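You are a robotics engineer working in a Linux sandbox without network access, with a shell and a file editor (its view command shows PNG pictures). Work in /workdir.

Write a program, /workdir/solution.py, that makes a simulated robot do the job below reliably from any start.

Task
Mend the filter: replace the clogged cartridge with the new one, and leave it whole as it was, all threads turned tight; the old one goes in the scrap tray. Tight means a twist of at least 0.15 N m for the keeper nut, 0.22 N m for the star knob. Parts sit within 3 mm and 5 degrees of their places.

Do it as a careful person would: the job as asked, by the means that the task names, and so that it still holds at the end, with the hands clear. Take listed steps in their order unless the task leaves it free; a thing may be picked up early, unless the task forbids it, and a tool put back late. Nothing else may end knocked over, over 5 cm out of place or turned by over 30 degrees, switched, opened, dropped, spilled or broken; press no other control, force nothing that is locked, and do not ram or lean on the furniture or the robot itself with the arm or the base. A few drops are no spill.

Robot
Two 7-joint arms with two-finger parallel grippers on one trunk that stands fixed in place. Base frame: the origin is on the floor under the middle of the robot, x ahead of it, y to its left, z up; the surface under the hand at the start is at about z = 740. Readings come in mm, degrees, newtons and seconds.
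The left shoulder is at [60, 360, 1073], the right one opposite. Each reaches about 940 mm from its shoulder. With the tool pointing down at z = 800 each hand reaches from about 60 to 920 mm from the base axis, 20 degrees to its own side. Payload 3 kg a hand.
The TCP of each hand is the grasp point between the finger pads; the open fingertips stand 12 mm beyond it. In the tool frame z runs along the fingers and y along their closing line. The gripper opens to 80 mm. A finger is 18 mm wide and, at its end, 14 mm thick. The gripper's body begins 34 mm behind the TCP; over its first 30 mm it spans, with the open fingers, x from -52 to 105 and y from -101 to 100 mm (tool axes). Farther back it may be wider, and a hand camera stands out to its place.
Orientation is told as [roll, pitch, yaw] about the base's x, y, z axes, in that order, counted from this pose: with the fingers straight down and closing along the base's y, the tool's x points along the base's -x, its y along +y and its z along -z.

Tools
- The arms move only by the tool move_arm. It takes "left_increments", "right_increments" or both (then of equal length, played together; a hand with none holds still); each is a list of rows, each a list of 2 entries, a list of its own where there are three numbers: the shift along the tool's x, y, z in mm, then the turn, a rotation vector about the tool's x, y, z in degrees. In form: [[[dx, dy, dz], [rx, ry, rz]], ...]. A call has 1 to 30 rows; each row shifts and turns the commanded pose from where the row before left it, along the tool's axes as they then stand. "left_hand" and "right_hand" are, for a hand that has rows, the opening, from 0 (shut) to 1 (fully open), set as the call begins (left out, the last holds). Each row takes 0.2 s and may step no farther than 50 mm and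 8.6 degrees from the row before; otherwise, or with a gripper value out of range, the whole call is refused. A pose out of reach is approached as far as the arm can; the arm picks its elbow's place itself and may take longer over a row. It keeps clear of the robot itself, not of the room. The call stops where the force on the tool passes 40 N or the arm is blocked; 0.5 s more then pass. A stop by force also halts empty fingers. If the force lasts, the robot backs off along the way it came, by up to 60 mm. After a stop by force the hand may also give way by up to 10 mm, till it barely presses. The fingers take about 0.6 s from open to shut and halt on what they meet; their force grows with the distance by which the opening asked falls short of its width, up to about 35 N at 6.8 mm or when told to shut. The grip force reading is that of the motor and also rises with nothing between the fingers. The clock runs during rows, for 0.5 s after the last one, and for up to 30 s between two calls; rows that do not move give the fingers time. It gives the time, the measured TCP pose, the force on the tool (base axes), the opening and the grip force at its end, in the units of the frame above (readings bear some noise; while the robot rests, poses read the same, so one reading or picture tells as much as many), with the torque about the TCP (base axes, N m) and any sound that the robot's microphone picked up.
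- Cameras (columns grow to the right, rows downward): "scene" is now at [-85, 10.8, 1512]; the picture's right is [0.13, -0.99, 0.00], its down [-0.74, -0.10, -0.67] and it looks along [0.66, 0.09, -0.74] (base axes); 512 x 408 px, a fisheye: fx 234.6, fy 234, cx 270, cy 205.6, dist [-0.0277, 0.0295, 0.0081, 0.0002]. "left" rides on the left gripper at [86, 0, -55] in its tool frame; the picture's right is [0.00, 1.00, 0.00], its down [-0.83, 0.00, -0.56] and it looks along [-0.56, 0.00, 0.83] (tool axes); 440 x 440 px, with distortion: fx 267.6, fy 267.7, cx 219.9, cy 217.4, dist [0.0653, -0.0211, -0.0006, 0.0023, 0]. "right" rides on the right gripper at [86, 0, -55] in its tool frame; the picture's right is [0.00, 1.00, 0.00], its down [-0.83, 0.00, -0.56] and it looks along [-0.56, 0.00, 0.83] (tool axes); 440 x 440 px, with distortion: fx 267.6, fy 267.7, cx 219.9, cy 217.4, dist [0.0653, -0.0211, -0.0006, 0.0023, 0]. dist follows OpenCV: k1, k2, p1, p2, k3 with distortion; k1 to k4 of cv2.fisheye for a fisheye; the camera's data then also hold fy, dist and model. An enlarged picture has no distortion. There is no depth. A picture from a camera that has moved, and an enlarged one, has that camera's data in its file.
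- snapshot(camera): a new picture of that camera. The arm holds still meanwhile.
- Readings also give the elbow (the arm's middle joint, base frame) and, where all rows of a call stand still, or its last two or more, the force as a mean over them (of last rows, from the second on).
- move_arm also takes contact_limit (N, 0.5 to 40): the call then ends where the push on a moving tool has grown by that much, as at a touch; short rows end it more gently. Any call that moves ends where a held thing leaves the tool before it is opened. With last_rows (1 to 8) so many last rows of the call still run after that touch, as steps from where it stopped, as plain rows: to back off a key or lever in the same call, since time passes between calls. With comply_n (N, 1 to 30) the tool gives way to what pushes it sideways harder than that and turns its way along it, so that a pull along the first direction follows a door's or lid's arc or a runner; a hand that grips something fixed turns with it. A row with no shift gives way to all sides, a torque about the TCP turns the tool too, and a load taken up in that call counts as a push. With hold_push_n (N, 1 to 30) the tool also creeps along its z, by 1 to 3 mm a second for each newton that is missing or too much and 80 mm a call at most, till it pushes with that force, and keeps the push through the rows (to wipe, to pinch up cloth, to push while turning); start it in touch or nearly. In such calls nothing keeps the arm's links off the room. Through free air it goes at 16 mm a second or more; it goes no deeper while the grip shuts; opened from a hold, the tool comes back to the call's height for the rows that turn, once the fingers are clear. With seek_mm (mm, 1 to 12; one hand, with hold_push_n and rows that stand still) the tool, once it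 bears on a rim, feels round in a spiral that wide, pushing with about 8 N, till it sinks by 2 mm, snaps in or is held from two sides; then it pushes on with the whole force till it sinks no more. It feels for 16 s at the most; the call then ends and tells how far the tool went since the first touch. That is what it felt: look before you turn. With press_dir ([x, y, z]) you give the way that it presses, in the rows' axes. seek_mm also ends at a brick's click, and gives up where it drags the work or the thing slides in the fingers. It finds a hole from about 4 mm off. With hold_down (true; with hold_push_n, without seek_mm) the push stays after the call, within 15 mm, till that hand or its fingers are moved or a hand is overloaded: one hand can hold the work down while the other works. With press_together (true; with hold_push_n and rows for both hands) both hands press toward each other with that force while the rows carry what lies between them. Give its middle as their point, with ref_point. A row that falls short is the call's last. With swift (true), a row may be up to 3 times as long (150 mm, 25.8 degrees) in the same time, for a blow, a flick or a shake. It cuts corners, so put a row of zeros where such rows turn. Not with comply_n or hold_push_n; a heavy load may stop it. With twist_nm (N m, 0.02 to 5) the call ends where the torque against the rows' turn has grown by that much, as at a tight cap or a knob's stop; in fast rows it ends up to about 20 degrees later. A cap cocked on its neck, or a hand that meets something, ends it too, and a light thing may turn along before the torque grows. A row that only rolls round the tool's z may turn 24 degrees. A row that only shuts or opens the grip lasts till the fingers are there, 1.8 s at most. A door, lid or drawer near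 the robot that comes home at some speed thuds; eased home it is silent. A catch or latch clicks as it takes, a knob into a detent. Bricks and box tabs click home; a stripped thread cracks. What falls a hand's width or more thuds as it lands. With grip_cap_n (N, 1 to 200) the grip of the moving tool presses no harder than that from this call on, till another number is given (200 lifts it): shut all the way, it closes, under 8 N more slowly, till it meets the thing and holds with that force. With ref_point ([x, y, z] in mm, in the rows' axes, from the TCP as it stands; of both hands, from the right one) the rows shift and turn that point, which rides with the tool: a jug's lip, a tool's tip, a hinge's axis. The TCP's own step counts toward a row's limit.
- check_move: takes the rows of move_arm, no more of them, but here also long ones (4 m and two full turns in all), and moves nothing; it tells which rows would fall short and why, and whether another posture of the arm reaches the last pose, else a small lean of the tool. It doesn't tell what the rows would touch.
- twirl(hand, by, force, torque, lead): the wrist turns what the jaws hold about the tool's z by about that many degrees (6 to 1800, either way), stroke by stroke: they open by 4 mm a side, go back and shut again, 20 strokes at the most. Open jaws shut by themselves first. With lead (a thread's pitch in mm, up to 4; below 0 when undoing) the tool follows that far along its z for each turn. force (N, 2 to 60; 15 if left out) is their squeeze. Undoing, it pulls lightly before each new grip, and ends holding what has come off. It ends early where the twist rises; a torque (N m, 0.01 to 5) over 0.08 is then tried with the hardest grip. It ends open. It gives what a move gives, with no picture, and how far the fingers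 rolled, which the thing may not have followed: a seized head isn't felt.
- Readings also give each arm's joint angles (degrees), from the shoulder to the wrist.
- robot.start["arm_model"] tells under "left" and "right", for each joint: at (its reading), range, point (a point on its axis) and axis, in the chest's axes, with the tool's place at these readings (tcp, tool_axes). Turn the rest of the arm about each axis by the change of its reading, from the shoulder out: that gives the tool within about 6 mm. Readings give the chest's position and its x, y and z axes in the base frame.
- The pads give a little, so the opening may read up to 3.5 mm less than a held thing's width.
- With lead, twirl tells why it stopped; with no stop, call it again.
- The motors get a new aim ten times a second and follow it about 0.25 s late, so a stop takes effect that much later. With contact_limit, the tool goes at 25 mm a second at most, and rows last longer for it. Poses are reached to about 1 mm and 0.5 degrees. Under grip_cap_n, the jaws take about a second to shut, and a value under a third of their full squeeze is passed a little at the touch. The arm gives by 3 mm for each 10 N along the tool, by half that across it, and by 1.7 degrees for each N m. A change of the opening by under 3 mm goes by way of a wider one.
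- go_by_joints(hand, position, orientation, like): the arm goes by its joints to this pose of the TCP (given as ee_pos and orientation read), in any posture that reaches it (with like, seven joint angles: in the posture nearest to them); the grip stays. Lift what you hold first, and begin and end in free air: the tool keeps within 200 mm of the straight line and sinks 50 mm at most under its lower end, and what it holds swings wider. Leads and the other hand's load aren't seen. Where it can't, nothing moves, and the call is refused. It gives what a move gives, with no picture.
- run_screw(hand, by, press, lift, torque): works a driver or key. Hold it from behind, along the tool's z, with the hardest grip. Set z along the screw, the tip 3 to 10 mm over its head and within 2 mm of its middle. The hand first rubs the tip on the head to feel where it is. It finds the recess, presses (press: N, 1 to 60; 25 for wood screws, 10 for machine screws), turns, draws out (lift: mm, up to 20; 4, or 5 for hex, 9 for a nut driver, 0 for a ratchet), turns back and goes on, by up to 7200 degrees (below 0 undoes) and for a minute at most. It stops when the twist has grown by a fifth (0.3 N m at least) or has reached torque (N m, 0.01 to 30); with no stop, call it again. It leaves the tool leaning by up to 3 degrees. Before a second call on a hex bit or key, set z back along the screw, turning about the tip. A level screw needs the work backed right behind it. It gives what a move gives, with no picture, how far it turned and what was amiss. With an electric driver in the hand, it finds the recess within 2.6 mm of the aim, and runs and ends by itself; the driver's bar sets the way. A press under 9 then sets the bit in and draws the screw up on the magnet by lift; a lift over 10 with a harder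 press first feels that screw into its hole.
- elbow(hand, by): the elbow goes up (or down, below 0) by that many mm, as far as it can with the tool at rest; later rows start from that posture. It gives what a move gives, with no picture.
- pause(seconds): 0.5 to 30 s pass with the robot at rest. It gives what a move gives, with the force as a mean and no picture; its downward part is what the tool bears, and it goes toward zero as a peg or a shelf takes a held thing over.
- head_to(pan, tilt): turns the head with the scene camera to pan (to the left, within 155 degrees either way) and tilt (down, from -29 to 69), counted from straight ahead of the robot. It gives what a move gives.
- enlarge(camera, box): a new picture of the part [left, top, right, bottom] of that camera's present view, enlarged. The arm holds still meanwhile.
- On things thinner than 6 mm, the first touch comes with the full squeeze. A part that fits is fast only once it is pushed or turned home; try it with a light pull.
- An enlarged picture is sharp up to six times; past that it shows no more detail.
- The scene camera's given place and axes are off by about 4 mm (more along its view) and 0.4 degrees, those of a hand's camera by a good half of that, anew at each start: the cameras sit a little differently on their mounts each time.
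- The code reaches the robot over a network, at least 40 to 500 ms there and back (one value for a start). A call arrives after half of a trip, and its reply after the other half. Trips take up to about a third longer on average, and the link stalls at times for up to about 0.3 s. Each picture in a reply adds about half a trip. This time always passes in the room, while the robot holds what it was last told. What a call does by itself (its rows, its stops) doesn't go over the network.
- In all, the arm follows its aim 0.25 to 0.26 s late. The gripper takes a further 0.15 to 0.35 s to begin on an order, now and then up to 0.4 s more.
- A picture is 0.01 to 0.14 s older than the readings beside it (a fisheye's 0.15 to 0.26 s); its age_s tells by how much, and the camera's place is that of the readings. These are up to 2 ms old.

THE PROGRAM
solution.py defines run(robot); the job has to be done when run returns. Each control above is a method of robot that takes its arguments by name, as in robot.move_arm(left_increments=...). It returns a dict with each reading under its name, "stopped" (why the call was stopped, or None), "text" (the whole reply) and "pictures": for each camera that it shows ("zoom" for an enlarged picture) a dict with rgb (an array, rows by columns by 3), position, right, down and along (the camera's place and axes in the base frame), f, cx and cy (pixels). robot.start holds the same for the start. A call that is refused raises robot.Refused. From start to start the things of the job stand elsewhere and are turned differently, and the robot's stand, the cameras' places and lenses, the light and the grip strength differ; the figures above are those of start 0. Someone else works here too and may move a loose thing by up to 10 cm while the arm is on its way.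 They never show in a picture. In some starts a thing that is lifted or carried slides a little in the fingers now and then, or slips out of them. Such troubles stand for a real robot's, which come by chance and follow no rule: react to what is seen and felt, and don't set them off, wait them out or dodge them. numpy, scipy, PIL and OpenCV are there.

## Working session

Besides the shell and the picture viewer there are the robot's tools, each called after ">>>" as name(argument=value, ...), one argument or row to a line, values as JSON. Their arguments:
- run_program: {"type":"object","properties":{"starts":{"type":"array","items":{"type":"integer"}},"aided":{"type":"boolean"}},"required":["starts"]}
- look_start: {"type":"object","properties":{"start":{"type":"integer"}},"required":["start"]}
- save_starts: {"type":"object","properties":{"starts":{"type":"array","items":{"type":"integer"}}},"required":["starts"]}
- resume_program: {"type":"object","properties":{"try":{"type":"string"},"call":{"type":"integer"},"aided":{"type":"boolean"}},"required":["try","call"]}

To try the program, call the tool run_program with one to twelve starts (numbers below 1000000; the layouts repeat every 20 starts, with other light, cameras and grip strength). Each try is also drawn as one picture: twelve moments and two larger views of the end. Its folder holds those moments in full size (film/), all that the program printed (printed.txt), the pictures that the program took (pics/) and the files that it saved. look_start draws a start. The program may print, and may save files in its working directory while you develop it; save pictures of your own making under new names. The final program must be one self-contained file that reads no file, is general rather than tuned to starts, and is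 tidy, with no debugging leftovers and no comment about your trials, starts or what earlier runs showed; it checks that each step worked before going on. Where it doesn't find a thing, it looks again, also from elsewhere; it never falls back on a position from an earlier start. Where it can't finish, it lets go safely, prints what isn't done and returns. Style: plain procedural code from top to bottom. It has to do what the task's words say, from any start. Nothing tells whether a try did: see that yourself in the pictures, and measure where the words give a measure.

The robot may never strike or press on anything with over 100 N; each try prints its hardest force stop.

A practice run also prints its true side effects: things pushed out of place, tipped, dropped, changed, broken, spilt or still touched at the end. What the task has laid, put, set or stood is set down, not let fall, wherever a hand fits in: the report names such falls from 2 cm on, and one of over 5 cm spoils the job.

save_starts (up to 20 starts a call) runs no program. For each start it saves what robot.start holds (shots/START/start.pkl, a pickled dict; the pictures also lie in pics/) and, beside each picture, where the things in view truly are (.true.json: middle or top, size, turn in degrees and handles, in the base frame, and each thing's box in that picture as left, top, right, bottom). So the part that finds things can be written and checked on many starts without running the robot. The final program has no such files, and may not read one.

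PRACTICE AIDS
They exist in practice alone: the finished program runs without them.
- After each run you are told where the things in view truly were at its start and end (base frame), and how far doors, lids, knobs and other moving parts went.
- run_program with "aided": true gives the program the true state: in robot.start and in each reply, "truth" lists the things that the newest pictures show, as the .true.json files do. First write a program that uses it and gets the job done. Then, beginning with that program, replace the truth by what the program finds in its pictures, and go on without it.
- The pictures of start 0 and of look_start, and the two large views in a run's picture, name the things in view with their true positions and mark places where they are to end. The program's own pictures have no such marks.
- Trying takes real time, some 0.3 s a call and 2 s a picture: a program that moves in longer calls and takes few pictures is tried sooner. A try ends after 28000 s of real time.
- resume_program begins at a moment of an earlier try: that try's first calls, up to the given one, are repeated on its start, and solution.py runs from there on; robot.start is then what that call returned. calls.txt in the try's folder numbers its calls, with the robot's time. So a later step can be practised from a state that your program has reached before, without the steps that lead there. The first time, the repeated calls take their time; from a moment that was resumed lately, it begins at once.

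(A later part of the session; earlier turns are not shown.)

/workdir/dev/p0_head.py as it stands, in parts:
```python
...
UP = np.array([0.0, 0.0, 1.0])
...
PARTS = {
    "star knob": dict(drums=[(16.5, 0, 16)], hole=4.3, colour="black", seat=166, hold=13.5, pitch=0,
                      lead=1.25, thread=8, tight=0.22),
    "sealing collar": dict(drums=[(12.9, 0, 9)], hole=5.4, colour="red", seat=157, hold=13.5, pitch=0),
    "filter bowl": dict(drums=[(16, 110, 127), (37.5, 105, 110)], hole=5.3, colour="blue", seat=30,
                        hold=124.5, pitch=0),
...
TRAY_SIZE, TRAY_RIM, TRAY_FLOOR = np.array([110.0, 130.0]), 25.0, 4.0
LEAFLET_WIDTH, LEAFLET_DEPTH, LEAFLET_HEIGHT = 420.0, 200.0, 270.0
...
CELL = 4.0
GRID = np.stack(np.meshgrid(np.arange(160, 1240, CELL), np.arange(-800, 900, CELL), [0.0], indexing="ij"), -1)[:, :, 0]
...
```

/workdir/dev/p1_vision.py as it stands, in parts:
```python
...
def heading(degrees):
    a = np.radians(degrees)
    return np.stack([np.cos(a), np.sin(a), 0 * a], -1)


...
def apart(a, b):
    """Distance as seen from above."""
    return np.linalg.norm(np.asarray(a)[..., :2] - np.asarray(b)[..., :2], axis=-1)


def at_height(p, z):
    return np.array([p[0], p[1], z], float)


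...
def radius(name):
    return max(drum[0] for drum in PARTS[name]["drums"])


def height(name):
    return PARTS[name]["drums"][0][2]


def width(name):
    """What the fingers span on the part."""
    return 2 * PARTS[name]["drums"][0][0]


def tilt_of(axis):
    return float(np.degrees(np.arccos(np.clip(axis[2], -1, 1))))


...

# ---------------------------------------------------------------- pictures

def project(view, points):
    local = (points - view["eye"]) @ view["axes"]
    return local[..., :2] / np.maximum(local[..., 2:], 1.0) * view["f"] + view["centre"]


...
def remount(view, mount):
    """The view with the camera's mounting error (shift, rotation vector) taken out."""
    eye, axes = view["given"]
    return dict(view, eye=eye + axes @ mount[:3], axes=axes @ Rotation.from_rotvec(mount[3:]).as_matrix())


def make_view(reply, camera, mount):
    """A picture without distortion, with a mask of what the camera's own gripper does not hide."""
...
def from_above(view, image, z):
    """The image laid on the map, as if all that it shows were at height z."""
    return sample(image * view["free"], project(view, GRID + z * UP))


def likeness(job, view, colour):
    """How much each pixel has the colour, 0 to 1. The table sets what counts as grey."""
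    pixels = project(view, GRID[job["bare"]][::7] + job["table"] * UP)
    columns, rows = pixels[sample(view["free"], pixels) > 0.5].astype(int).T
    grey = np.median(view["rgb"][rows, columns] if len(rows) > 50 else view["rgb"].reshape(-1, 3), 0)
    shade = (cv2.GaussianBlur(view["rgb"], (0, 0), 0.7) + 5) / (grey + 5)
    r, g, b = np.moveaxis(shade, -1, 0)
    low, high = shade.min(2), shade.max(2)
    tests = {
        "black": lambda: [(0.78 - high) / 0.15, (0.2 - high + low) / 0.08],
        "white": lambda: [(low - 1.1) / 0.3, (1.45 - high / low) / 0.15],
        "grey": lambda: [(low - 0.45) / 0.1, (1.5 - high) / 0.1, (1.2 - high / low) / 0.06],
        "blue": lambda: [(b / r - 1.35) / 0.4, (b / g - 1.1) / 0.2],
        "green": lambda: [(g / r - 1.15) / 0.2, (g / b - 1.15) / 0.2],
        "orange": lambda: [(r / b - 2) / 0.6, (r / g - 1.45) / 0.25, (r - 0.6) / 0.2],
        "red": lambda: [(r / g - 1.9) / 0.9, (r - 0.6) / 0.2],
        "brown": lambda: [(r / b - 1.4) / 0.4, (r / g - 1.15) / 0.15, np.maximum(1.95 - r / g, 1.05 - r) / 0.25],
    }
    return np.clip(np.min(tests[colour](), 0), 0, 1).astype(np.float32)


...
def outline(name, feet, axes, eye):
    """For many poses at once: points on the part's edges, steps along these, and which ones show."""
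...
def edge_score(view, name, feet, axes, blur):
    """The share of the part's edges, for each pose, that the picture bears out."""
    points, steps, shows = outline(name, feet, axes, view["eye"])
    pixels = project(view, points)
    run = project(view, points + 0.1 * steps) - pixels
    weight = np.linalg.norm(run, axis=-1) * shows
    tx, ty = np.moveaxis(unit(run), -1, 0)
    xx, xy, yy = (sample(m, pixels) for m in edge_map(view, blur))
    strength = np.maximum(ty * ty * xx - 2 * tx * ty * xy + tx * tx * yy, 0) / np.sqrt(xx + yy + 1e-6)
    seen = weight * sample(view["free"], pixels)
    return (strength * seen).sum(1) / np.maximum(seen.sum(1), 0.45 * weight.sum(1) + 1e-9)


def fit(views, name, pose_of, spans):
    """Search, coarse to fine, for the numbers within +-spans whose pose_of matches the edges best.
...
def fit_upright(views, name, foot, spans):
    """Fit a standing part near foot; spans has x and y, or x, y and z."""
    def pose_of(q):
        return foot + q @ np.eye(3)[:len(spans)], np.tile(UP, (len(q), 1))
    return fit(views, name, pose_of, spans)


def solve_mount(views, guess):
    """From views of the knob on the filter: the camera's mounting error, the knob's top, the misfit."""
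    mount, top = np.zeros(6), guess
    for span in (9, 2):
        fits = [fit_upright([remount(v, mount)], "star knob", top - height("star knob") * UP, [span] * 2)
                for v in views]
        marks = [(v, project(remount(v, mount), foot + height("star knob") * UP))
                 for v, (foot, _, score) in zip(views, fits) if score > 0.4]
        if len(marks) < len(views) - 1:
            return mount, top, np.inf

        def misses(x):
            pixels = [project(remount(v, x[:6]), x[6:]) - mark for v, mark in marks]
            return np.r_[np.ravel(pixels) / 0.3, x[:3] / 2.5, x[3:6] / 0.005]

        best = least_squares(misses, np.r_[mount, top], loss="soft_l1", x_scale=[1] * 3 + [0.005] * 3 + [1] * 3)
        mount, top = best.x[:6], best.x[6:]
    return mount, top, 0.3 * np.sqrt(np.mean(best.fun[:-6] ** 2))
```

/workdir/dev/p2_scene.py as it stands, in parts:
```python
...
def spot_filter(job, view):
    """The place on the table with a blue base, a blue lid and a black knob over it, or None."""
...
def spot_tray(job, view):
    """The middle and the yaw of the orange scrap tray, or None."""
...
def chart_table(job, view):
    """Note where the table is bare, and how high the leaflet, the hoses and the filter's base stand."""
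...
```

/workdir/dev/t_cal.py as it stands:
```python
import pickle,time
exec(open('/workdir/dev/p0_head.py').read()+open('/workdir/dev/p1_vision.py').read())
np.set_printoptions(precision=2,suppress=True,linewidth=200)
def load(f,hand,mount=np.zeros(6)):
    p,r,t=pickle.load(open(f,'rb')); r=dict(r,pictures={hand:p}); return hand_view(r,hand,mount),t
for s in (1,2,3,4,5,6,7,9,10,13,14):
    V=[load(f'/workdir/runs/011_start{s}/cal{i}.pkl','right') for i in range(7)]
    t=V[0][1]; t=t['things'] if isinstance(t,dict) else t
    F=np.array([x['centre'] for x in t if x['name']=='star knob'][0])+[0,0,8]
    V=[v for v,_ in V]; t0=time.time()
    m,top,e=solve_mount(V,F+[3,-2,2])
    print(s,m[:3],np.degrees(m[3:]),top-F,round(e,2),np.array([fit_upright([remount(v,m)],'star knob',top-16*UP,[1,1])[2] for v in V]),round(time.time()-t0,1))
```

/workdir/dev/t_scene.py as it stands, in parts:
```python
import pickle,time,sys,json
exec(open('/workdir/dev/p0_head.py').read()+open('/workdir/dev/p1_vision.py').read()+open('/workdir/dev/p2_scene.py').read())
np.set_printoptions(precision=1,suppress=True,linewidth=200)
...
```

View /workdir/pics/sc.png

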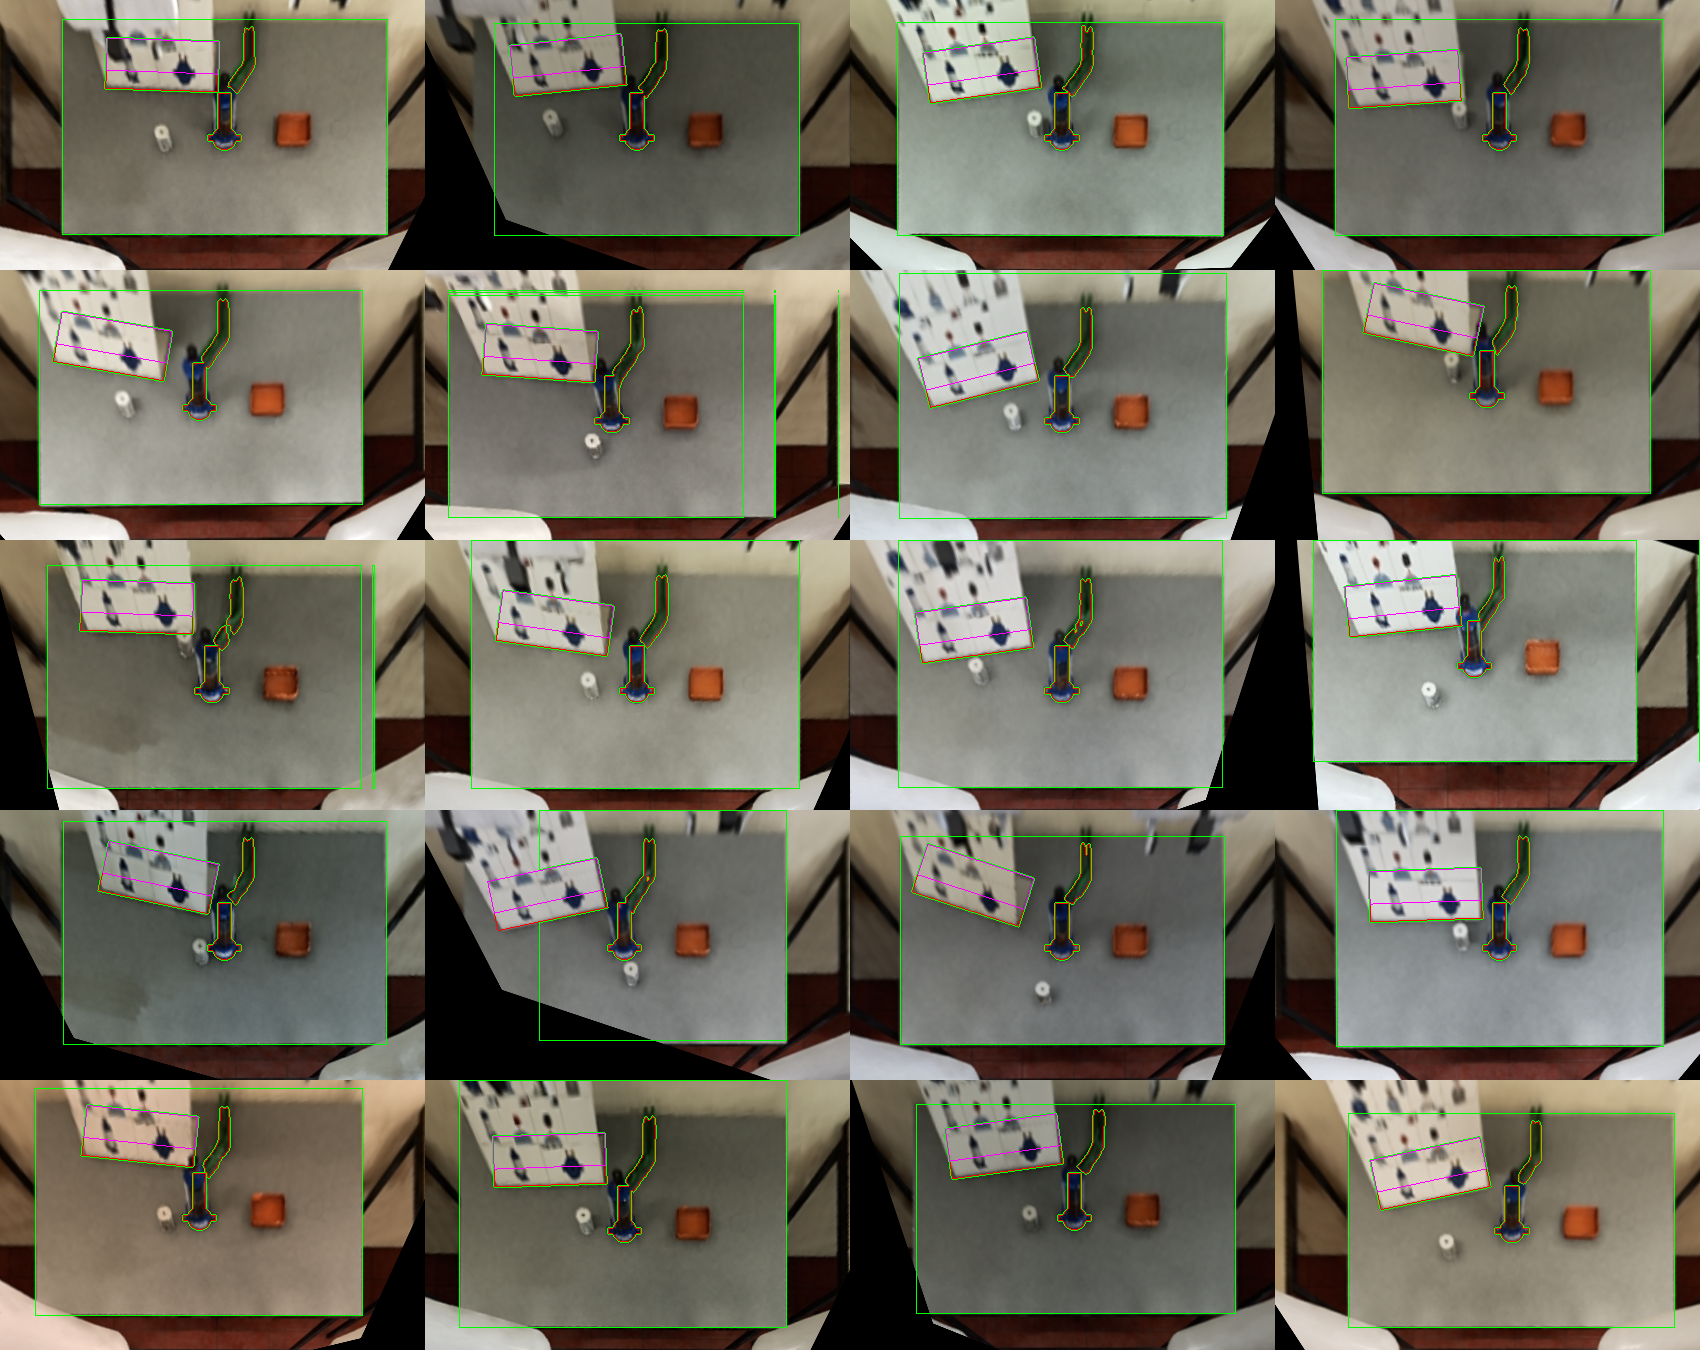

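```bash
cd /workdir; sed -i 's/(1.5 - high) \/ 0.1/(1.9 - high) \/ 0.1/' dev/p1_vision.py; python3 - <<'E'
s=open('/workdir/dev/p1_vision.py').read()
a=s.index('def solve_mount')
s=s[:a]+'''def fit_lying(views, name, centre, yaw, span, yaw_span):
    """Fit a part on its side, with the middle of its first drum near centre."""
    def pose_of(q):
        axes = heading(yaw + 3 * q[:, 2])
        return centre + q[:, :2] @ np.eye(3)[:2] - middle(name) * axes, axes
    return fit(views, name, pose_of, [span, span, yaw_span / 3])


def colour_match(view, like, name, foot, axis):
    """How much more of the part's colour lies within its outline than around it."""
    inside = np.zeros(like.shape, np.uint8)
    for drum in PARTS[name]["drums"]:
        corners = project(view, drum_points(drum, foot, axis))
        cv2.fillConvexPoly(inside, cv2.convexHull(np.round(corners).astype(np.int32)), 1)
    around = (cv2.dilate(inside, np.ones((9, 9))) - inside) * view["free"]
    seen = inside * view["free"]
    return (like * seen).sum() / max(seen.sum(), 0.5 * inside.sum(), 50) - (like * around).sum() / (around.sum() + 1)


def find_part(job, view, name, near=None):
    """The pose of a part that stands or lies on the table, or None. With near, only that place is tried."""
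    like = likeness(job, view, PARTS[name]["colour"])
    level = job["table"] + (middle(name) + radius(name)) / 2
    if near is None:
        chart = from_above(view, like, level)
        size = int(1.5 * radius(name) / CELL) | 1
        blobs = (cv2.blur(chart, (size, size)) - cv2.blur(chart, (3 * size, 3 * size))) * job["top"]
        points = []
        while len(points) < 4 and blobs.max() > 0.15:
            points.append(GRID.reshape(-1, 3)[blobs.argmax()] + level * UP)
            blobs[apart(GRID, points[-1]) < 2.5 * radius(name)] = 0
    else:
        points = [near]
    best, found = 0.0, None
    for point in points:
        floor, ray = floor_at(job, point), point - view["eye"]
        standing, lying = (point + ray * (floor + z - point[2]) / ray[2] for z in (middle(name), radius(name)))
        span = 0.5 * radius(name) + 3
        for foot, axis, score in (fit_upright([view], name, at_height(standing, floor), [span, span]),
                                  fit_lying([view], name, lying, 0, span, 180 if name == "filter bowl" else 90)):
            match = colour_match(view, like, name, foot, axis)
            NOTE("cand", name, foot, axis, score, match)
            if score > 0.35 and match > 0.2 and score + 0.3 * match > best and is_vacant(job, name, foot, axis):
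                best, found = score + 0.3 * match, (foot, axis)
    return found


'''+s[a:]
s=s.replace('''def width(name):''','''def middle(name):
    """The height of the middle of the drum that the fingers hold."""
    return sum(PARTS[name]["drums"][0][1:]) / 2


def width(name):''')
s=s.replace('''

# ---------------------------------------------------------------- pictures''','''

def drum_points(drum, foot, axis):
    """Points on both rims of a drum."""
    r, low, high = drum
    rim = r * heading(np.arange(0, 360, 15))[:, :2] @ np.linalg.svd(axis[None])[2][1:]
    return np.vstack([foot + low * axis + rim, foot + high * axis + rim])


# ---------------------------------------------------------------- pictures''')
open('/workdir/dev/p1_vision.py','w').write(s)
E
cat > dev/t_find.py <<'E'
import pickle,time,sys,glob
exec(open('/workdir/dev/p0_head.py').read()+open('/workdir/dev/p1_vision.py').read()+open('/workdir/dev/p2_scene.py').read())
np.set_printoptions(precision=2,suppress=True,linewidth=200)
C=[]
def NOTE(*a): C.append(a)
def floor_at(job,p): return 740.
def is_vacant(job,n,f,a):
    c=f+middle(n)*a
    return job['fixed'][tuple(((c-GRID[0,0])[:2]/CELL).astype(int))]<33
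def mkjob(s):
    st=pickle.load(open(f'/workdir/shots/{s}/start.pkl','rb'))
    job=dict(table=740.,bare=apart(GRID,(600,0))<250); v=make_view(st,'scene',np.zeros(6)); job['rod']=spot_filter(job,v); chart_table(job,v); return job
def test(f,hand,job,names=None):
    p,r,t=pickle.load(open(f,'rb')); r=dict(r,pictures={hand:p}); v=make_view(r,hand,np.zeros(6))
    t=t['things'] if isinstance(t,dict) else t
    T={x['name']:x for x in t}
    for n in names or PARTS:
        C.clear(); t0=time.time(); g=find_part(job,v,n); dt=time.time()-t0
        tr=T.get(n); loose=tr is not None and apart(tr['centre'],job['rod'])>30
        if g is None and not loose: continue
        c=[x for x in C if g is not None and x[2] is g[0]]
        print(f[14:],n,'none' if g is None else (g[0]+height(n)/2*g[1]-(tr['centre'] if tr else 0),round(tilt_of(g[1]))),loose and tr['tilt'],np.array(c[0][4:]) if c else '', 'rest',[tuple(np.round(x[4:],2).tolist()) for x in sorted([x for x in C if not c or x is not c[0]],key=lambda x:-x[4])[:2]],round(dt,1))
j=mkjob(0)
for f in ['005_start0/bowl2','005_start0/collar2','005_start0/knob','005_start0/nuttop','007_start0/carb2','007_start0/nut2','007_start0/old3','007_start0/old0','007_start0/new3']: test('/workdir/runs/'+f+'.pkl','right',j)
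test('/workdir/runs/011_start4/lost.pkl','left',mkjob(4))
for s in (1,2,3,5,6,7,9,10,13,14):
    j=mkjob(s)
    for k in ('far0_0','near0_0'): test(f'/workdir/runs/011_start{s}/{k}.pkl','left',j,['new cartridge','keeper nut','star knob'])
E
python3 dev/t_find.py
```

```text
005_start0/bowl2.pkl star knob (array([ 198.93, -534.65,    8.5 ]), 90) 0 [0.74 0.68] rest [(0.5, 0.33), (0.48, 0.24)] 0.2
005_start0/bowl2.pkl sealing collar none 0  rest [(0.53, 0.06), (0.46, 0.09)] 0.2
005_start0/bowl2.pkl filter bowl (array([1.03, 1.08, 0.5 ]), 0) 0 [0.7  0.95] rest [(0.34, 0.36)] 0.2
005_start0/bowl2.pkl carbon block (array([  79.29, -646.67,  -72.  ]), 90) False [0.61 0.31] rest [(0.42, 0.26), (0.38, 0.08)] 0.2
005_start0/bowl2.pkl clogged cartridge (array([ -80.03, -661.14,  -29.  ]), 90) False [0.51 0.47] rest [(0.43, 0.59), (0.38, 0.27)] 0.3
005_start0/bowl2.pkl new cartridge (array([ 495.7 , -519.61,    1.  ]), 90) 0 [0.39 0.23] rest [(0.34, 0.28), (0.24, 0.19)] 0.1
005_start0/collar2.pkl star knob (array([-0.56, -1.41,  0.  ]), 0) 0 [0.62 0.48] rest [(0.53, 0.49), (0.52, 0.35)] 0.3
005_start0/collar2.pkl sealing collar (array([-0.93,  0.59,  0.5 ]), 0) 0 [0.75 0.45] rest [(0.66, 0.15), (0.47, 0.06)] 0.2
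005_start0/collar2.pkl carbon block (array([-21.41, -74.22, -72.  ]), 90) False [0.42 0.42] rest [(0.39, 0.39), (0.39, 0.29)] 0.3
005_start0/collar2.pkl new cartridge none 0  rest [] 0.0
005_start0/knob.pkl star knob (array([-0.71,  1.03,  0.  ]), 0) 0 [0.7  0.59] rest [(0.51, 0.59), (0.48, 0.61)] 0.3
005_start0/knob.pkl new cartridge none 0  rest [(0.42, 0.07), (0.39, 0.07)] 0.2
005_start0/nuttop.pkl star knob (array([1.81, 2.79, 0.  ]), 0) 0 [0.79 0.33] rest [(0.55, 0.48), (0.53, 0.29)] 0.2
005_start0/nuttop.pkl sealing collar none 0  rest [] 0.0
005_start0/nuttop.pkl filter bowl none 0  rest [(0.47, 0.31), (0.46, -0.1)] 0.3
005_start0/nuttop.pkl keeper nut (array([ 189.66,   51.14, -107.5 ]), 90) False [0.65 0.42] rest [(0.55, 0.47), (0.49, 0.43)] 0.2
005_start0/nuttop.pkl carbon block (array([-118.59, -106.95,  -72.  ]), 90) False [0.53 0.41] rest [(0.52, -0.05), (0.45, 0.41)] 0.3
005_start0/nuttop.pkl new cartridge (array([1.06, 0.31, 0.  ]), 0) 0 [0.73 0.61] rest [(0.57, 0.69), (0.56, 0.46)] 0.2
007_start0/carb2.pkl star knob (array([0.41, 2.61, 0.  ]), 0) 0 [0.74 0.71] rest [(0.54, 0.79), (0.53, 0.18)] 0.3
007_start0/carb2.pkl filter bowl none 0  rest [] 0.0
007_start0/carb2.pkl keeper nut none 0  rest [(0.26, 0.06), (0.26, -0.07)] 0.3
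007_start0/carb2.pkl carbon block (array([0.69, 2.32, 0.  ]), 0) 0 [0.76 0.7 ] rest [(0.55, 0.35), (0.49, 0.49)] 0.2
007_start0/carb2.pkl new cartridge none 0  rest [(0.3, 0.27), (0.22, 0.09)] 0.2
007_start0/nut2.pkl star knob (array([ -6.83, -14.82,   8.5 ]), 90) 0 [0.51 0.22] rest [(0.68, 0.03), (0.5, -0.38)] 0.3
007_start0/nut2.pkl sealing collar none 0  rest [] 0.0
007_start0/nut2.pkl filter bowl none 0  rest [] 0.0
007_start0/nut2.pkl keeper nut (array([1.35, 1.78, 0.  ]), 0) 0 [0.84 0.79] rest [(0.48, 0.39), (0.3, -0.08)] 0.3
007_start0/nut2.pkl carbon block (array([-139.44, -124.87,  -72.  ]), 90) False [0.43 0.51] rest [(0.4, 0.21), (0.36, 0.52)] 0.3
007_start0/nut2.pkl new cartridge none 0  rest [(0.37, 0.04), (0.31, 0.18)] 0.4
007_start0/old3.pkl star knob (array([1.06, 2.56, 0.  ]), 0) 0 [0.81 0.51] rest [(0.62, 0.48), (0.54, 0.43)] 0.2
007_start0/old3.pkl filter bowl (array([ 64.35, 401.58,   0.5 ]), 0) 0 [0.46 0.49] rest [(0.51, 0.09), (0.48, 0.2)] 0.3
007_start0/old3.pkl keeper nut (array([1.66, 2.24, 0.  ]), 0) 0 [0.74 0.56] rest [(0.63, 0.43), (0.6, 0.3)] 0.1
007_start0/old3.pkl carbon block (array([-2.27,  3.8 ,  0.  ]), 0) 0 [0.58 0.6 ] rest [(0.48, 0.6), (0.46, 0.48)] 0.2
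007_start0/old3.pkl clogged cartridge (array([21.33, 17.37, -3.  ]), 90) 0 [0.46 0.33] rest [(0.34, 0.24), (0.29, 0.26)] 0.2
007_start0/old3.pkl new cartridge (array([-4.28, 33.07,  1.  ]), 90) 0 [0.4  0.46] rest [(0.38, 0.36), (0.35, 0.33)] 0.1
007_start0/old0.pkl star knob (array([124.91, 336.15,   8.5 ]), 90) 0 [0.59 0.56] rest [(0.44, 0.34), (0.41, 0.47)] 0.2
007_start0/old0.pkl sealing collar (array([1116.7 ,  505.64,  744.5 ]), 0) False [0.42 0.47] rest [(0.56, 0.07)] 0.0
007_start0/old0.pkl filter bowl none 0  rest [(0.45, 0.18), (0.43, 0.23)] 0.4
007_start0/old0.pkl keeper nut (array([151.63, 426.77,   8.5 ]), 90) 0 [0.59 0.43] rest [(0.54, 0.39), (0.53, 0.44)] 0.2
007_start0/old0.pkl carbon block (array([ 67.94, 718.05,   8.  ]), 90) 0 [0.48 0.39] rest [(0.54, -0.05), (0.44, 0.32)] 0.2
007_start0/old0.pkl clogged cartridge (array([-88.34, 628.16, -29.  ]), 90) False [0.46 0.27] rest [(0.47, 0.14), (0.43, 0.31)] 0.2
007_start0/old0.pkl new cartridge (array([-2.29, 12.52,  1.  ]), 90) 0 [0.56 0.62] rest [(0.46, 0.01), (0.43, 0.55)] 0.2
007_start0/new3.pkl star knob (array([342.79, 777.97,   0.  ]), 0) 0 [0.52 0.74] rest [(0.49, 0.54), (0.43, 0.6)] 0.1
007_start0/new3.pkl filter bowl none 0  rest [] 0.0
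007_start0/new3.pkl keeper nut (array([399.51, 106.24, 755.5 ]), 90) False [0.62 0.46] rest [(0.34, -0.16), (0.29, 0.37)] 0.2
007_start0/new3.pkl carbon block (array([406.86, 679.63,   8.  ]), 90) 0 [0.5 0.3] rest [(0.46, 0.1), (0.45, 0.22)] 0.1
007_start0/new3.pkl clogged cartridge (array([-172.55,  878.54,   -3.  ]), 90) 0 [0.5  0.36] rest [(0.4, 0.35), (0.37, 0.51)] 0.1
007_start0/new3.pkl new cartridge (array([0.98, 2.73, 0.  ]), 0) 0 [0.9 0.9] rest [(0.46, -0.18), (0.44, 0.72)] 0.3
011_start4/lost.pkl star knob (array([ 317.24,    2.74, -157.5 ]), 90) False [0.57 0.31] rest [(0.6, 0.42), (0.55, 0.52)] 0.2
011_start4/lost.pkl sealing collar (array([ 288.67,   -8.45, -156.5 ]), 0) False [0.5  0.33] rest [(0.49, 0.11), (0.48, 0.23)] 0.1
011_start4/lost.pkl filter bowl (array([-110.6 ,    5.55,  -29.5 ]), 0) False [0.44 0.3 ] rest [(0.47, 0.31), (0.41, 0.53)] 0.3
011_start4/lost.pkl keeper nut (array([488.27,  72.8 , 755.5 ]), 90) False [0.58 0.33] rest [(0.51, 0.32), (0.5, 0.41)] 0.2
011_start4/lost.pkl carbon block (array([297.68,  -6.95, -72.  ]), 90) False [0.7  0.33] rest [(0.44, 0.5), (0.43, 0.21)] 0.1
011_start4/lost.pkl clogged cartridge (array([  18.75, -208.36,  -29.  ]), 90) False [0.44 0.22] rest [(0.62, 0.17), (0.45, 0.15)] 0.2
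011_start4/lost.pkl new cartridge (array([0.32, 0.79, 0.  ]), 90) 90 [0.72 0.82] rest [(0.49, 0.31), (0.48, 0.61)] 0.2
011_start1/far0_0.pkl new cartridge (array([-1.05,  0.56,  0.  ]), 0) 0 [0.84 0.81] rest [(0.56, 0.75), (0.41, 0.34)] 0.2
011_start1/far0_0.pkl keeper nut (array([ 209.87,  133.48, -107.5 ]), 90) False [0.49 0.44] rest [(0.38, 0.39), (0.35, 0.33)] 0.1
011_start1/far0_0.pkl star knob (array([ 469.5 ,  168.55, -157.5 ]), 90) False [0.59 0.54] rest [(0.52, 0.65), (0.44, 0.62)] 0.1
011_start1/near0_0.pkl new cartridge (array([0.36, 0.59, 0.  ]), 0) 0 [0.72 0.7 ] rest [(0.5, 0.32), (0.44, 0.17)] 0.3
011_start2/far0_0.pkl new cartridge (array([-2.66,  2.98,  0.  ]), 0) 0 [0.8  0.63] rest [(0.56, 0.63), (0.4, 0.16)] 0.2
011_start2/far0_0.pkl keeper nut (array([   4.79,  109.31, -107.5 ]), 90) False [0.56 0.3 ] rest [(0.53, 0.26), (0.52, 0.01)] 0.2
011_start2/far0_0.pkl star knob (array([ -48.62,  -58.98, -157.5 ]), 90) False [0.63 0.38] rest [(0.59, 0.36), (0.57, 0.52)] 0.2
011_start2/near0_0.pkl new cartridge (array([ -0.56, -12.89,   1.  ]), 90) 0 [0.5  0.62] rest [(0.63, -0.1), (0.28, 0.11)] 0.4
011_start2/near0_0.pkl keeper nut (array([ -10.39,   84.39, -107.5 ]), 90) False [0.45 0.37] rest [(0.5, 0.06), (0.43, 0.34)] 0.2
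011_start2/near0_0.pkl star knob (array([  68.42, -169.29, -157.5 ]), 90) False [0.41 0.32] rest [(0.6, 0.24), (0.45, 0.2)] 0.3
011_start3/far0_0.pkl new cartridge (array([ 0.2 , -2.17,  0.  ]), 0) 0 [0.83 0.46] rest [(0.56, 0.47), (0.45, 0.03)] 0.3
011_start3/far0_0.pkl keeper nut (array([  40.92,  152.04, -107.5 ]), 90) False [0.59 0.3 ] rest [(0.37, 0.23), (0.31, -0.08)] 0.2
011_start3/far0_0.pkl star knob (array([  78.57, -193.03, -157.5 ]), 90) False [0.55 0.52] rest [(0.53, 0.45), (0.51, 0.14)] 0.2
011_start3/near0_0.pkl new cartridge (array([ 0.94, -2.45,  0.  ]), 0) 0 [0.74 0.54] rest [(0.61, 0.15), (0.47, 0.59)] 0.3
011_start3/near0_0.pkl keeper nut (array([  76.87,  110.82, -107.5 ]), 90) False [0.46 0.35] rest [(0.42, 0.39), (0.38, 0.08)] 0.3
011_start3/near0_0.pkl star knob (array([  92.61,  127.31, -157.5 ]), 90) False [0.54 0.33] rest [(0.52, 0.01), (0.51, 0.31)] 0.2
011_start5/far0_0.pkl new cartridge (array([-0.32,  3.52,  0.  ]), 0) 0 [0.85 0.78] rest [(0.57, 0.75), (0.41, 0.41)] 0.2
011_start5/far0_0.pkl keeper nut (array([ 158.52,   86.6 , -107.5 ]), 90) False [0.77 0.72] rest [(0.64, 0.34), (0.54, 0.69)] 0.1
011_start5/far0_0.pkl star knob (array([ 440.19,  -62.86, -157.5 ]), 90) False [0.51 0.21] rest [(0.6, 0.18), (0.48, 0.16)] 0.1
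011_start5/near0_0.pkl new cartridge (array([1.07, 2.84, 0.  ]), 0) 0 [0.71 0.66] rest [(0.51, 0.61), (0.45, 0.14)] 0.4
011_start5/near0_0.pkl keeper nut (array([779.98, 237.44, 755.5 ]), 90) False [0.61 0.5 ] rest [(0.71, 0.24), (0.69, 0.44)] 0.2
011_start5/near0_0.pkl star knob (array([  60.07, -187.38, -157.5 ]), 90) False [0.55 0.24] rest [(0.7, 0.12), (0.52, 0.16)] 0.2
011_start6/far0_0.pkl new cartridge (array([-2.43, -2.35,  0.  ]), 0) 0 [0.84 0.75] rest [(0.59, 0.74), (0.4, 0.12)] 0.2
011_start6/far0_0.pkl keeper nut (array([719.14, 473.46, 755.5 ]), 90) False [0.4  0.34] rest [(0.49, -0.24), (0.37, -0.06)] 0.1
011_start6/far0_0.pkl star knob (array([ 524.43,  277.71, -166.  ]), 0) False [0.6  0.71] rest [(0.68, 0.27), (0.58, 0.57)] 0.2
011_start6/near0_0.pkl new cartridge (array([-2.4 , -2.13,  0.  ]), 0) 0 [0.61 0.7 ] rest [(0.51, 0.53), (0.47, -0.02)] 0.3
011_start6/near0_0.pkl keeper nut (array([933.63, 120.02, 755.5 ]), 90) False [0.56 0.3 ] rest [(0.79, -0.58), (0.35, 0.59)] 0.2
011_start6/near0_0.pkl star knob (array([  72.82,   54.07, -157.5 ]), 90) False [0.6  0.22] rest [(0.41, -0.07), (0.41, 0.33)] 0.3
011_start7/far0_0.pkl new cartridge (array([-0.17,  1.1 ,  0.  ]), 0) 0 [0.82 0.66] rest [(0.54, 0.68), (0.41, 0.26)] 0.3
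011_start7/far0_0.pkl keeper nut (array([  93.52,  118.48, -107.5 ]), 90) False [0.54 0.32] rest [(0.56, 0.24), (0.54, 0.31)] 0.2
011_start7/far0_0.pkl star knob (array([-113.49, -617.72, -157.5 ]), 90) False [0.49 0.46] rest [(0.46, 0.09), (0.46, 0.2)] 0.1
011_start7/near0_0.pkl new cartridge (array([1.07, 1.07, 0.  ]), 0) 0 [0.59 0.55] rest [(0.49, 0.6), (0.4, 0.49)] 0.4
011_start7/near0_0.pkl keeper nut (array([ 187.27,  133.47, -107.5 ]), 90) False [0.37 0.21] rest [(0.34, 0.0), (0.31, 0.11)] 0.3
011_start7/near0_0.pkl star knob (array([  -1.76, -175.54, -166.  ]), 0) False [0.45 0.22] rest [(0.49, 0.08), (0.43, -0.11)] 0.2
011_start9/far0_0.pkl new cartridge (array([-1.19, -2.28,  0.  ]), 0) 0 [0.86 0.74] rest [(0.59, 0.74), (0.46, -0.07)] 0.2
011_start9/far0_0.pkl keeper nut (array([618.93, 209.68, 755.5 ]), 90) False [0.39 0.31] rest [(0.33, 0.45), (0.29, 0.11)] 0.2
011_start9/far0_0.pkl star knob (array([ 583.59,  296.29, -166.  ]), 0) False [0.58 0.78] rest [(0.6, 0.44), (0.57, 0.62)] 0.1
011_start9/near0_0.pkl new cartridge (array([16.51, -8.69,  1.  ]), 90) 0 [0.43 0.52] rest [(0.36, 0.16), (0.32, 0.29)] 0.3
011_start9/near0_0.pkl star knob (array([  78.41,   29.34, -166.  ]), 0) False [0.36 0.24] rest [(0.63, 0.12), (0.46, 0.35)] 0.3
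011_start10/far0_0.pkl new cartridge (array([ 0.02, -1.9 ,  0.  ]), 0) 0 [0.87 0.74] rest [(0.58, 0.74), (0.35, 0.36)] 0.2
011_start10/far0_0.pkl keeper nut (array([808.76, 248.76, 755.5 ]), 90) False [0.49 0.33] rest [(0.51, 0.21), (0.37, -0.03)] 0.2
011_start10/far0_0.pkl star knob (array([ 397.38,  267.54, -166.  ]), 0) False [0.55 0.86] rest [(0.57, 0.58), (0.57, 0.56)] 0.1
011_start10/near0_0.pkl new cartridge (array([ 0.7 , -1.13,  0.  ]), 0) 0 [0.75 0.65] rest [(0.53, 0.41), (0.5, 0.5)] 0.3
011_start10/near0_0.pkl star knob (array([ 123.13,  253.78, -157.5 ]), 90) False [0.41 0.41] rest [(0.4, 0.03), (0.38, 0.26)] 0.3
011_start13/far0_0.pkl new cartridge (array([-3.92, -1.31,  0.  ]), 0) 0 [0.83 0.79] rest [(0.57, 0.75), (0.34, 0.33)] 0.3
011_start13/far0_0.pkl keeper nut (array([-128.04,  -52.1 , -107.5 ]), 90) False [0.58 0.35] rest [(0.47, 0.14), (0.4, 0.24)] 0.2
011_start13/far0_0.pkl star knob (array([  68.15,   45.52, -157.5 ]), 90) False [0.64 0.47] rest [(0.62, 0.38), (0.48, 0.23)] 0.2
011_start13/near0_0.pkl new cartridge (array([-2.88, -1.13,  0.  ]), 0) 0 [0.73 0.76] rest [(0.53, 0.3), (0.49, 0.53)] 0.3
011_start13/near0_0.pkl keeper nut (array([559.02,  48.08, 755.5 ]), 90) False [0.56 0.3 ] rest [(0.74, 0.46), (0.33, 0.59)] 0.2
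011_start13/near0_0.pkl star knob (array([ 159.47,  -44.79, -166.  ]), 0) False [0.36 0.24] rest [(0.47, 0.25), (0.37, 0.18)] 0.2
011_start14/far0_0.pkl new cartridge (array([2.19, 1.48, 0.  ]), 0) 0 [0.82 0.75] rest [(0.58, 0.75), (0.39, 0.34)] 0.3
011_start14/far0_0.pkl keeper nut (array([ 187.38,  475.54, -116.  ]), 0) False [0.43 0.22] rest [(0.46, 0.36), (0.45, -0.17)] 0.1
011_start14/far0_0.pkl star knob (array([  56.62,  -68.48, -157.5 ]), 90) False [0.61 0.34] rest [(0.69, 0.05), (0.48, 0.29)] 0.1
011_start14/near0_0.pkl new cartridge (array([10.54, -1.69,  1.  ]), 90) 0 [0.46 0.57] rest [(0.46, 0.43), (0.44, 0.12)] 0.4
011_start14/near0_0.pkl star knob (array([  25.24,  -68.28, -157.5 ]), 90) False [0.54 0.39] rest [(0.46, 0.07), (0.39, 0.37)] 0.2
```

```bash
cd /workdir; python3 - <<'E'
s=open('/workdir/dev/p1_vision.py').read()
s=s.replace('''    strength = np.maximum(ty * ty * xx - 2 * tx * ty * xy + tx * tx * yy, 0) / np.sqrt(xx + yy + 1e-6)
''','''    strength = np.maximum((ty * ty - tx * tx) * (xx - yy) - 4 * tx * ty * xy, 0) / np.sqrt(xx + yy + 1e-6)
''')
a=s.index('def find_part'); b=s.index('def solve_mount')
s=s[:a]+'''def solve_mount(views, guess, doubt):
    """From views of the knob on the filter: the camera's mounting error, the knob's top, the misfit."""
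    mount, top, rise = np.zeros(6), guess, height("star knob") * UP
    for span in (10, 2):
        fits = [fit_upright([remount(v, mount)], "star knob", top - rise, [span, span]) for v in views]
        marks = [(v, project(remount(v, mount), foot + rise)) for v, (foot, _, score) in zip(views, fits) if score > 0.3]
        if len(marks) < max(4, len(views) - 2):
            return mount, top, np.inf

        def misses(x):
            pixels = [project(remount(v, x[:6]), x[6:]) - mark for v, mark in marks]
            return np.r_[np.ravel(pixels) / 0.3, x[:3] / 2.5, x[3:6] / 0.005, (x[6:] - guess) / doubt]

        best = least_squares(misses, np.r_[mount, top], loss="soft_l1", x_scale=[1] * 3 + [0.005] * 3 + [1] * 3)
        mount, top = best.x[:6], best.x[6:]
    return mount, top, 0.3 * np.mean(abs(best.fun[:-9]))
'''
open('/workdir/dev/p1_vision.py','w').write(s)
E
cat > dev/p3_map.py <<'E'


# ---------------------------------------------------------------- the map

def cells(points):
    """The map's row and column under each point."""
    index = np.round((points[..., :2] - GRID[0, 0, :2]) / CELL).astype(int)
    return tuple(np.moveaxis(np.clip(index, 0, np.array(GRID.shape[:2]) - 1), -1, 0))


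def depth_in_tray(job, points):
    """How far the points lie inside the tray's outer rim; below 0 outside."""
    centre, yaw = job["tray"]
    local = (points - centre) @ heading(np.array([yaw, yaw + 90])).T
    return (TRAY_SIZE / 2 - abs(local)).min(-1)


def floor_at(job, point):
    return job["table"] + TRAY_FLOOR * (depth_in_tray(job, point) > 0)


def height_map(job, without=None):
    """How high things stand over the table, leaving out the held part and the one named."""
    depth = depth_in_tray(job, GRID)
    heights = np.maximum(job["fixed"], TRAY_RIM * ((depth > -2) & (depth < 6))).astype(np.float32)
    for name, (foot, axis) in job["where"].items():
        for drum in PARTS[name]["drums"] if name != without else []:
            points = drum_points(drum, foot, axis)
            hull = cv2.convexHull(np.stack(cells(points)[::-1], 1).astype(np.int32))
            layer = cv2.fillConvexPoly(np.zeros_like(heights), hull, float(points[:, 2].max() - job["table"]))
            heights = np.maximum(heights, layer)
    return heights


def widened(heights, margin):
    """The map with all things made wider by the margin and higher by half of it."""
    size = 2 * int(margin / CELL) + 1
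    wide = cv2.dilate(heights, cv2.getStructuringElement(cv2.MORPH_ELLIPSE, (size, size)))
    return wide + 0.5 * margin * (wide > 0)


def open_pixels(job, view, name):
    """Where the picture shows the table top, and none of the other things that the map holds."""
    heights = widened(height_map(job, name), CELL) * (depth_in_tray(job, GRID) < -10)
    rows, columns = view["free"].shape
    pixels = np.stack(np.meshgrid(np.arange(1, columns, 3), np.arange(1, rows, 3)), -1)
    rays = np.dstack([(pixels - view["centre"]) / view["f"], np.ones(pixels.shape[:2])]) @ view["axes"].T
    rays /= np.maximum(-rays[..., 2:], 0.05)
    drop = view["eye"][2] - job["table"]
    shows = job["top"][cells(view["eye"] + rays * drop)]
    for z in np.arange(0, min(drop, LEAFLET_HEIGHT), 6):
        shows &= heights[cells(view["eye"] + rays * (drop - z))] <= z
    return cv2.resize(shows.astype(np.float32), (columns, rows))


def fit_loose(job, view, like, name, point):
    """The best pose, standing or lying, of a part seen toward the point: (score, foot, axis)."""
    floor, ray, span = floor_at(job, point), point - view["eye"], 0.6 * radius(name) + 4
    standing = point + ray * (floor + (middle(name) + height(name)) / 2 - point[2]) / ray[2]
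    lying = point + ray * (floor + radius(name) - point[2]) / ray[2]
    fits = [fit_upright([view], name, at_height(standing, floor), [span, span]),
            fit_lying([view], name, lying, 0, span, 180 if name == "filter bowl" else 90)]
    rated = [(score + min(colour_match(view, like, name, foot, axis) - 0.35, 0), foot, axis) for foot, axis, score in fits]
    NOTE("loose", name, [(s, f, a, x[2]) for (s, f, a), x in zip(rated, fits)])
    return max(rated, key=lambda rating: rating[0] + 0.05 * rating[2][2])


def find_part(job, view, name):
    """The pose of a part that stands or lies anywhere on the table, or None."""
    like = likeness(job, view, PARTS[name]["colour"]) * open_pixels(job, view, name)
    level = job["table"] + (middle(name) + radius(name)) / 2
    chart, size = from_above(view, like, level), int(1.5 * radius(name) / CELL) | 1
    blobs = cv2.blur(chart, (size, size)) - cv2.blur(chart, (3 * size, 3 * size))
    rated = []
    while len(rated) < 4 and blobs.max() > 0.15:
        point = GRID.reshape(-1, 3)[blobs.argmax()] + level * UP
        blobs[apart(GRID, point) < 2.5 * radius(name)] = 0
        rated.append(fit_loose(job, view, like, name, point))
    score, foot, axis = max(rated, key=lambda rating: rating[0], default=(0, None, None))
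    return (foot, axis) if score > 0.5 else None
E
cat > dev/t_find.py <<'E'
import pickle,time,sys,glob
exec(''.join(open(f).read() for f in sorted(glob.glob('/workdir/dev/p[0-3]_*.py'))))
np.set_printoptions(precision=1,suppress=True,linewidth=200)
C=[]
def NOTE(*a): C.extend(a[2])
def mkjob(s):
    st=pickle.load(open(f'/workdir/shots/{s}/start.pkl','rb'))
    job=dict(table=740.,bare=apart(GRID,(600,0))<250); v=make_view(st,'scene',np.zeros(6)); job['rod']=spot_filter(job,v); chart_table(job,v); job['tray']=spot_tray(job,v); return job
def test(f,hand,job,names=None):
    p,r,t=pickle.load(open(f,'rb')); r=dict(r,pictures={hand:p}); v=make_view(r,hand,np.zeros(6))
    t=t['things'] if isinstance(t,dict) else t
    T={x['name']:x for x in t}
    job['where']={n:(np.array(x['centre'])-UP*height(n)/2,UP) for n,x in T.items() if n in PARTS}
    out=[]
    for n in names or PARTS:
        tr=T.get(n); loose=tr is not None and apart(tr['centre'],job['rod'])>30
        w=job['where']
        if tr and not loose: continue
        C.clear(); t0=time.time(); g=find_part(job,v,n); dt=time.time()-t0
        if g is None and not loose: continue
        e=None if g is None else np.linalg.norm(g[0]+height(n)/2*g[1]-(tr['centre'] if tr else 0))
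        out.append('%s %s %s'%(n[:6],'MISS' if g is None else 'ok' if e<5 else 'WRONG',' '.join('%d/%d'%(100*x[0],100*x[3]) for x in sorted(C,key=lambda x:-x[0])[:2])))
    print(f[24:-4],'; '.join(out))
j=mkjob(0)
for f in ['005_start0/bowl2','005_start0/collar2','005_start0/knob','005_start0/nuttop','007_start0/carb2','007_start0/nut2','007_start0/old3','007_start0/old0','007_start0/new3']: test('/workdir/runs/'+f+'.pkl','right',j)
test('/workdir/runs/011_start4/lost.pkl','left',mkjob(4))
for s in (1,2,3,5,6,7,9,10,13,14):
    j=mkjob(s)
    for k in ('far0_0','near0_0'): test(f'/workdir/runs/011_start{s}/{k}.pkl','left',j)
E
python3 dev/t_find.py; sed -i 's/hand_view/make_view/; s/solve_mount(V,F+\[3,-2,2\])/solve_mount(V,F+[3,-2,2],20)/' dev/t_cal.py; python3 dev/t_cal.py | cut -d']' -f3-
```

```text
/bowl2 star k MISS 36/39 35/47; sealin MISS 17/46 16/33; filter ok 68/68 27/27; new ca MISS 37/37 29/37
/collar2 star k ok 55/55 28/32; sealin ok 71/71 40/40; new ca MISS 
/knob star k ok 65/65 44/44; new ca MISS -13/15 -14/12
/nuttop star k ok 73/75 45/45; sealin MISS ; filter MISS ; new ca ok 69/69 51/51
/carb2 star k ok 70/70 48/48; filter MISS ; keeper MISS -7/21 -10/15; carbon ok 75/75 38/38; new ca MISS 9/25 3/17
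/nut2 star k MISS 31/63 30/43; sealin MISS ; filter MISS ; keeper ok 81/81 37/37; new ca MISS 18/35 4/22
/old3 star k ok 77/77 56/56; filter MISS ; keeper ok 70/70 51/68; carbon MISS 49/49 37/37; clogge MISS 38/42 19/39; new ca MISS 38/46 37/50
/old0 star k MISS 45/48 34/34; filter MISS ; keeper MISS 1/22 1/22; carbon MISS 22/31 20/34; new ca ok 61/61 50/50
/new3 star k MISS ; filter MISS ; keeper WRONG 67/67 60/60; carbon MISS ; clogge MISS ; new ca ok 89/89 13/30
/lost new ca ok 70/70 39/39
/far0_0 new ca ok 81/81 51/51
/near0_0 new ca ok 69/69 43/43
/far0_0 new ca ok 78/78 51/51
/near0_0 new ca ok 72/72 46/46
/far0_0 new ca ok 81/81 51/51
/near0_0 new ca ok 72/72 41/41
/far0_0 new ca ok 83/83 51/51
/near0_0 keeper WRONG 86/86 -13/17; new ca MISS 45/45 21/21
/far0_0 new ca ok 82/82 53/53
/near0_0 new ca ok 59/59 45/45
/far0_0 new ca ok 79/79 49/49
/near0_0 new ca ok 57/57 45/45
/far0_0 keeper WRONG 62/62 58/58; new ca ok 84/84 53/53
/near0_0 keeper WRONG 81/81 80/80; new ca MISS 42/42 37/37
0/far0_0 new ca ok 85/85 53/53
0/near0_0 new ca ok 74/74 46/46
3/far0_0 new ca ok 81/81 51/51
3/near0_0 new ca ok 70/70 43/43
4/far0_0 new ca ok 79/79 52/52
4/near0_0 new ca ok 73/73 45/45
 [-0.34  0.07  0.18] 0.22 [0.45 0.52 0.59 0.56 0.59 0.64 0.72] 0.3
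 [ 0.12 -0.15  0.39] 0.21 [0.59 0.53 0.57 0.56 0.57 0.68 0.76] 0.3
 [ 0.39 -0.13  0.88] 0.29 [0.5  0.5  0.55 0.55 0.54 0.66 0.67] 0.3
 [-0.21  0.5   0.69] 0.2 [0.54 0.49 0.55 0.55 0.51 0.66 0.7 ] 0.3
 [-0.15 -0.43  1.93] 0.32 [0.51 0.43 0.45 0.49 0.46 0.59 0.65] 0.3
 [0.43 0.08 1.29] 0.27 [0.49 0.45 0.52 0.56 0.57 0.65 0.66] 0.3
 [-0.39  0.32  0.77] 0.24 [0.54 0.52 0.58 0.57 0.6  0.73 0.71] 0.3
 [ 0.22 -0.15  0.89] 0.18 [0.52 0.54 0.55 0.61 0.63 0.77 0.69] 0.3
 [-0.18  0.22  0.63] 0.27 [0.49 0.51 0.54 0.58 0.63 0.68 0.67] 0.3
 [-0.08  0.31  0.42] 0.31 [0.49 0.47 0.52 0.53 0.57 0.61 0.66] 0.3
 [-0.1   0.35  0.6 ] 0.2 [0.55 0.47 0.56 0.58 0.55 0.69 0.65] 0.3
```

```bash
cd /workdir; cat > dev/ov.py <<'E'
def overlay(v,items,mask=None):
    im=cv2.resize(v['rgb'].astype(np.uint8),None,fx=1,fy=1).copy()
    cv2.drawContours(im,cv2.findContours((v['free']*(1 if mask is None else mask)>.5).astype(np.uint8),cv2.RETR_LIST,cv2.CHAIN_APPROX_NONE)[0],-1,(0,255,255),1)
    for (n,f,a),c in zip(items,[(255,0,0),(0,255,0),(255,0,255),(255,255,0)]*5):
        P,_,sh=outline(n,f[None],a[None],v['eye'])
        for u in project(v,P[0][sh[0]]): cv2.circle(im,tuple(np.clip(np.round(u*8),-9999,9999).astype(int)),5,c,-1,cv2.LINE_AA,3)
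    return im[::-1,::-1]
def sheet(ims,cols,name):
    ims=list(ims)
    while len(ims)%cols: ims.append(ims[0]*0)
    cv2.imwrite('/workdir/pics/%s.png'%name,np.vstack([np.hstack(ims[i:i+cols]) for i in range(0,len(ims),cols)])[...,::-1])
E
python3 - <<'E'
s=open('/workdir/dev/t_find.py').read(); exec(s[:s.index('j=mkjob(0)')]); exec(open('/workdir/dev/ov.py').read())
ims=[]
for f,h,st,ns in (('011_start5/near0_0','left',5,['keeper nut','new cartridge']),('011_start9/near0_0','left',9,['keeper nut','new cartridge']),('011_start6/near0_0','left',6,['new cartridge']),('007_start0/new3','right',0,['keeper nut']),('007_start0/nut2','right',0,['star knob']),('007_start0/old3','right',0,['carbon block','clogged cartridge','new cartridge'])):
    j=mkjob(st); it=[]
    for n in ns:
        test('/workdir/runs/'+f+'.pkl',h,j,[n]); b=max(C,key=lambda x:x[0]); it.append((n,b[1],b[2]))
    p,r,t=pickle.load(open('/workdir/runs/'+f+'.pkl','rb')); v=make_view(dict(r,pictures={h:p}),h,np.zeros(6))
    ims.append(overlay(v,it,open_pixels(j,v,n)))
sheet(ims,3,'a')
E
```

```text
/near0_0 keeper WRONG 86/86 -13/17
/near0_0 new ca MISS 45/45 21/21
/near0_0 keeper WRONG 81/81 80/80
/near0_0 new ca MISS 42/42 37/37
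/near0_0 new ca ok 59/59 45/45
/new3 keeper WRONG 67/67 60/60
/nut2 star k MISS 31/63 30/43
/old3 carbon MISS 49/49 37/37
/old3 clogge MISS 38/42 19/39
/old3 new ca MISS 38/46 37/50
```

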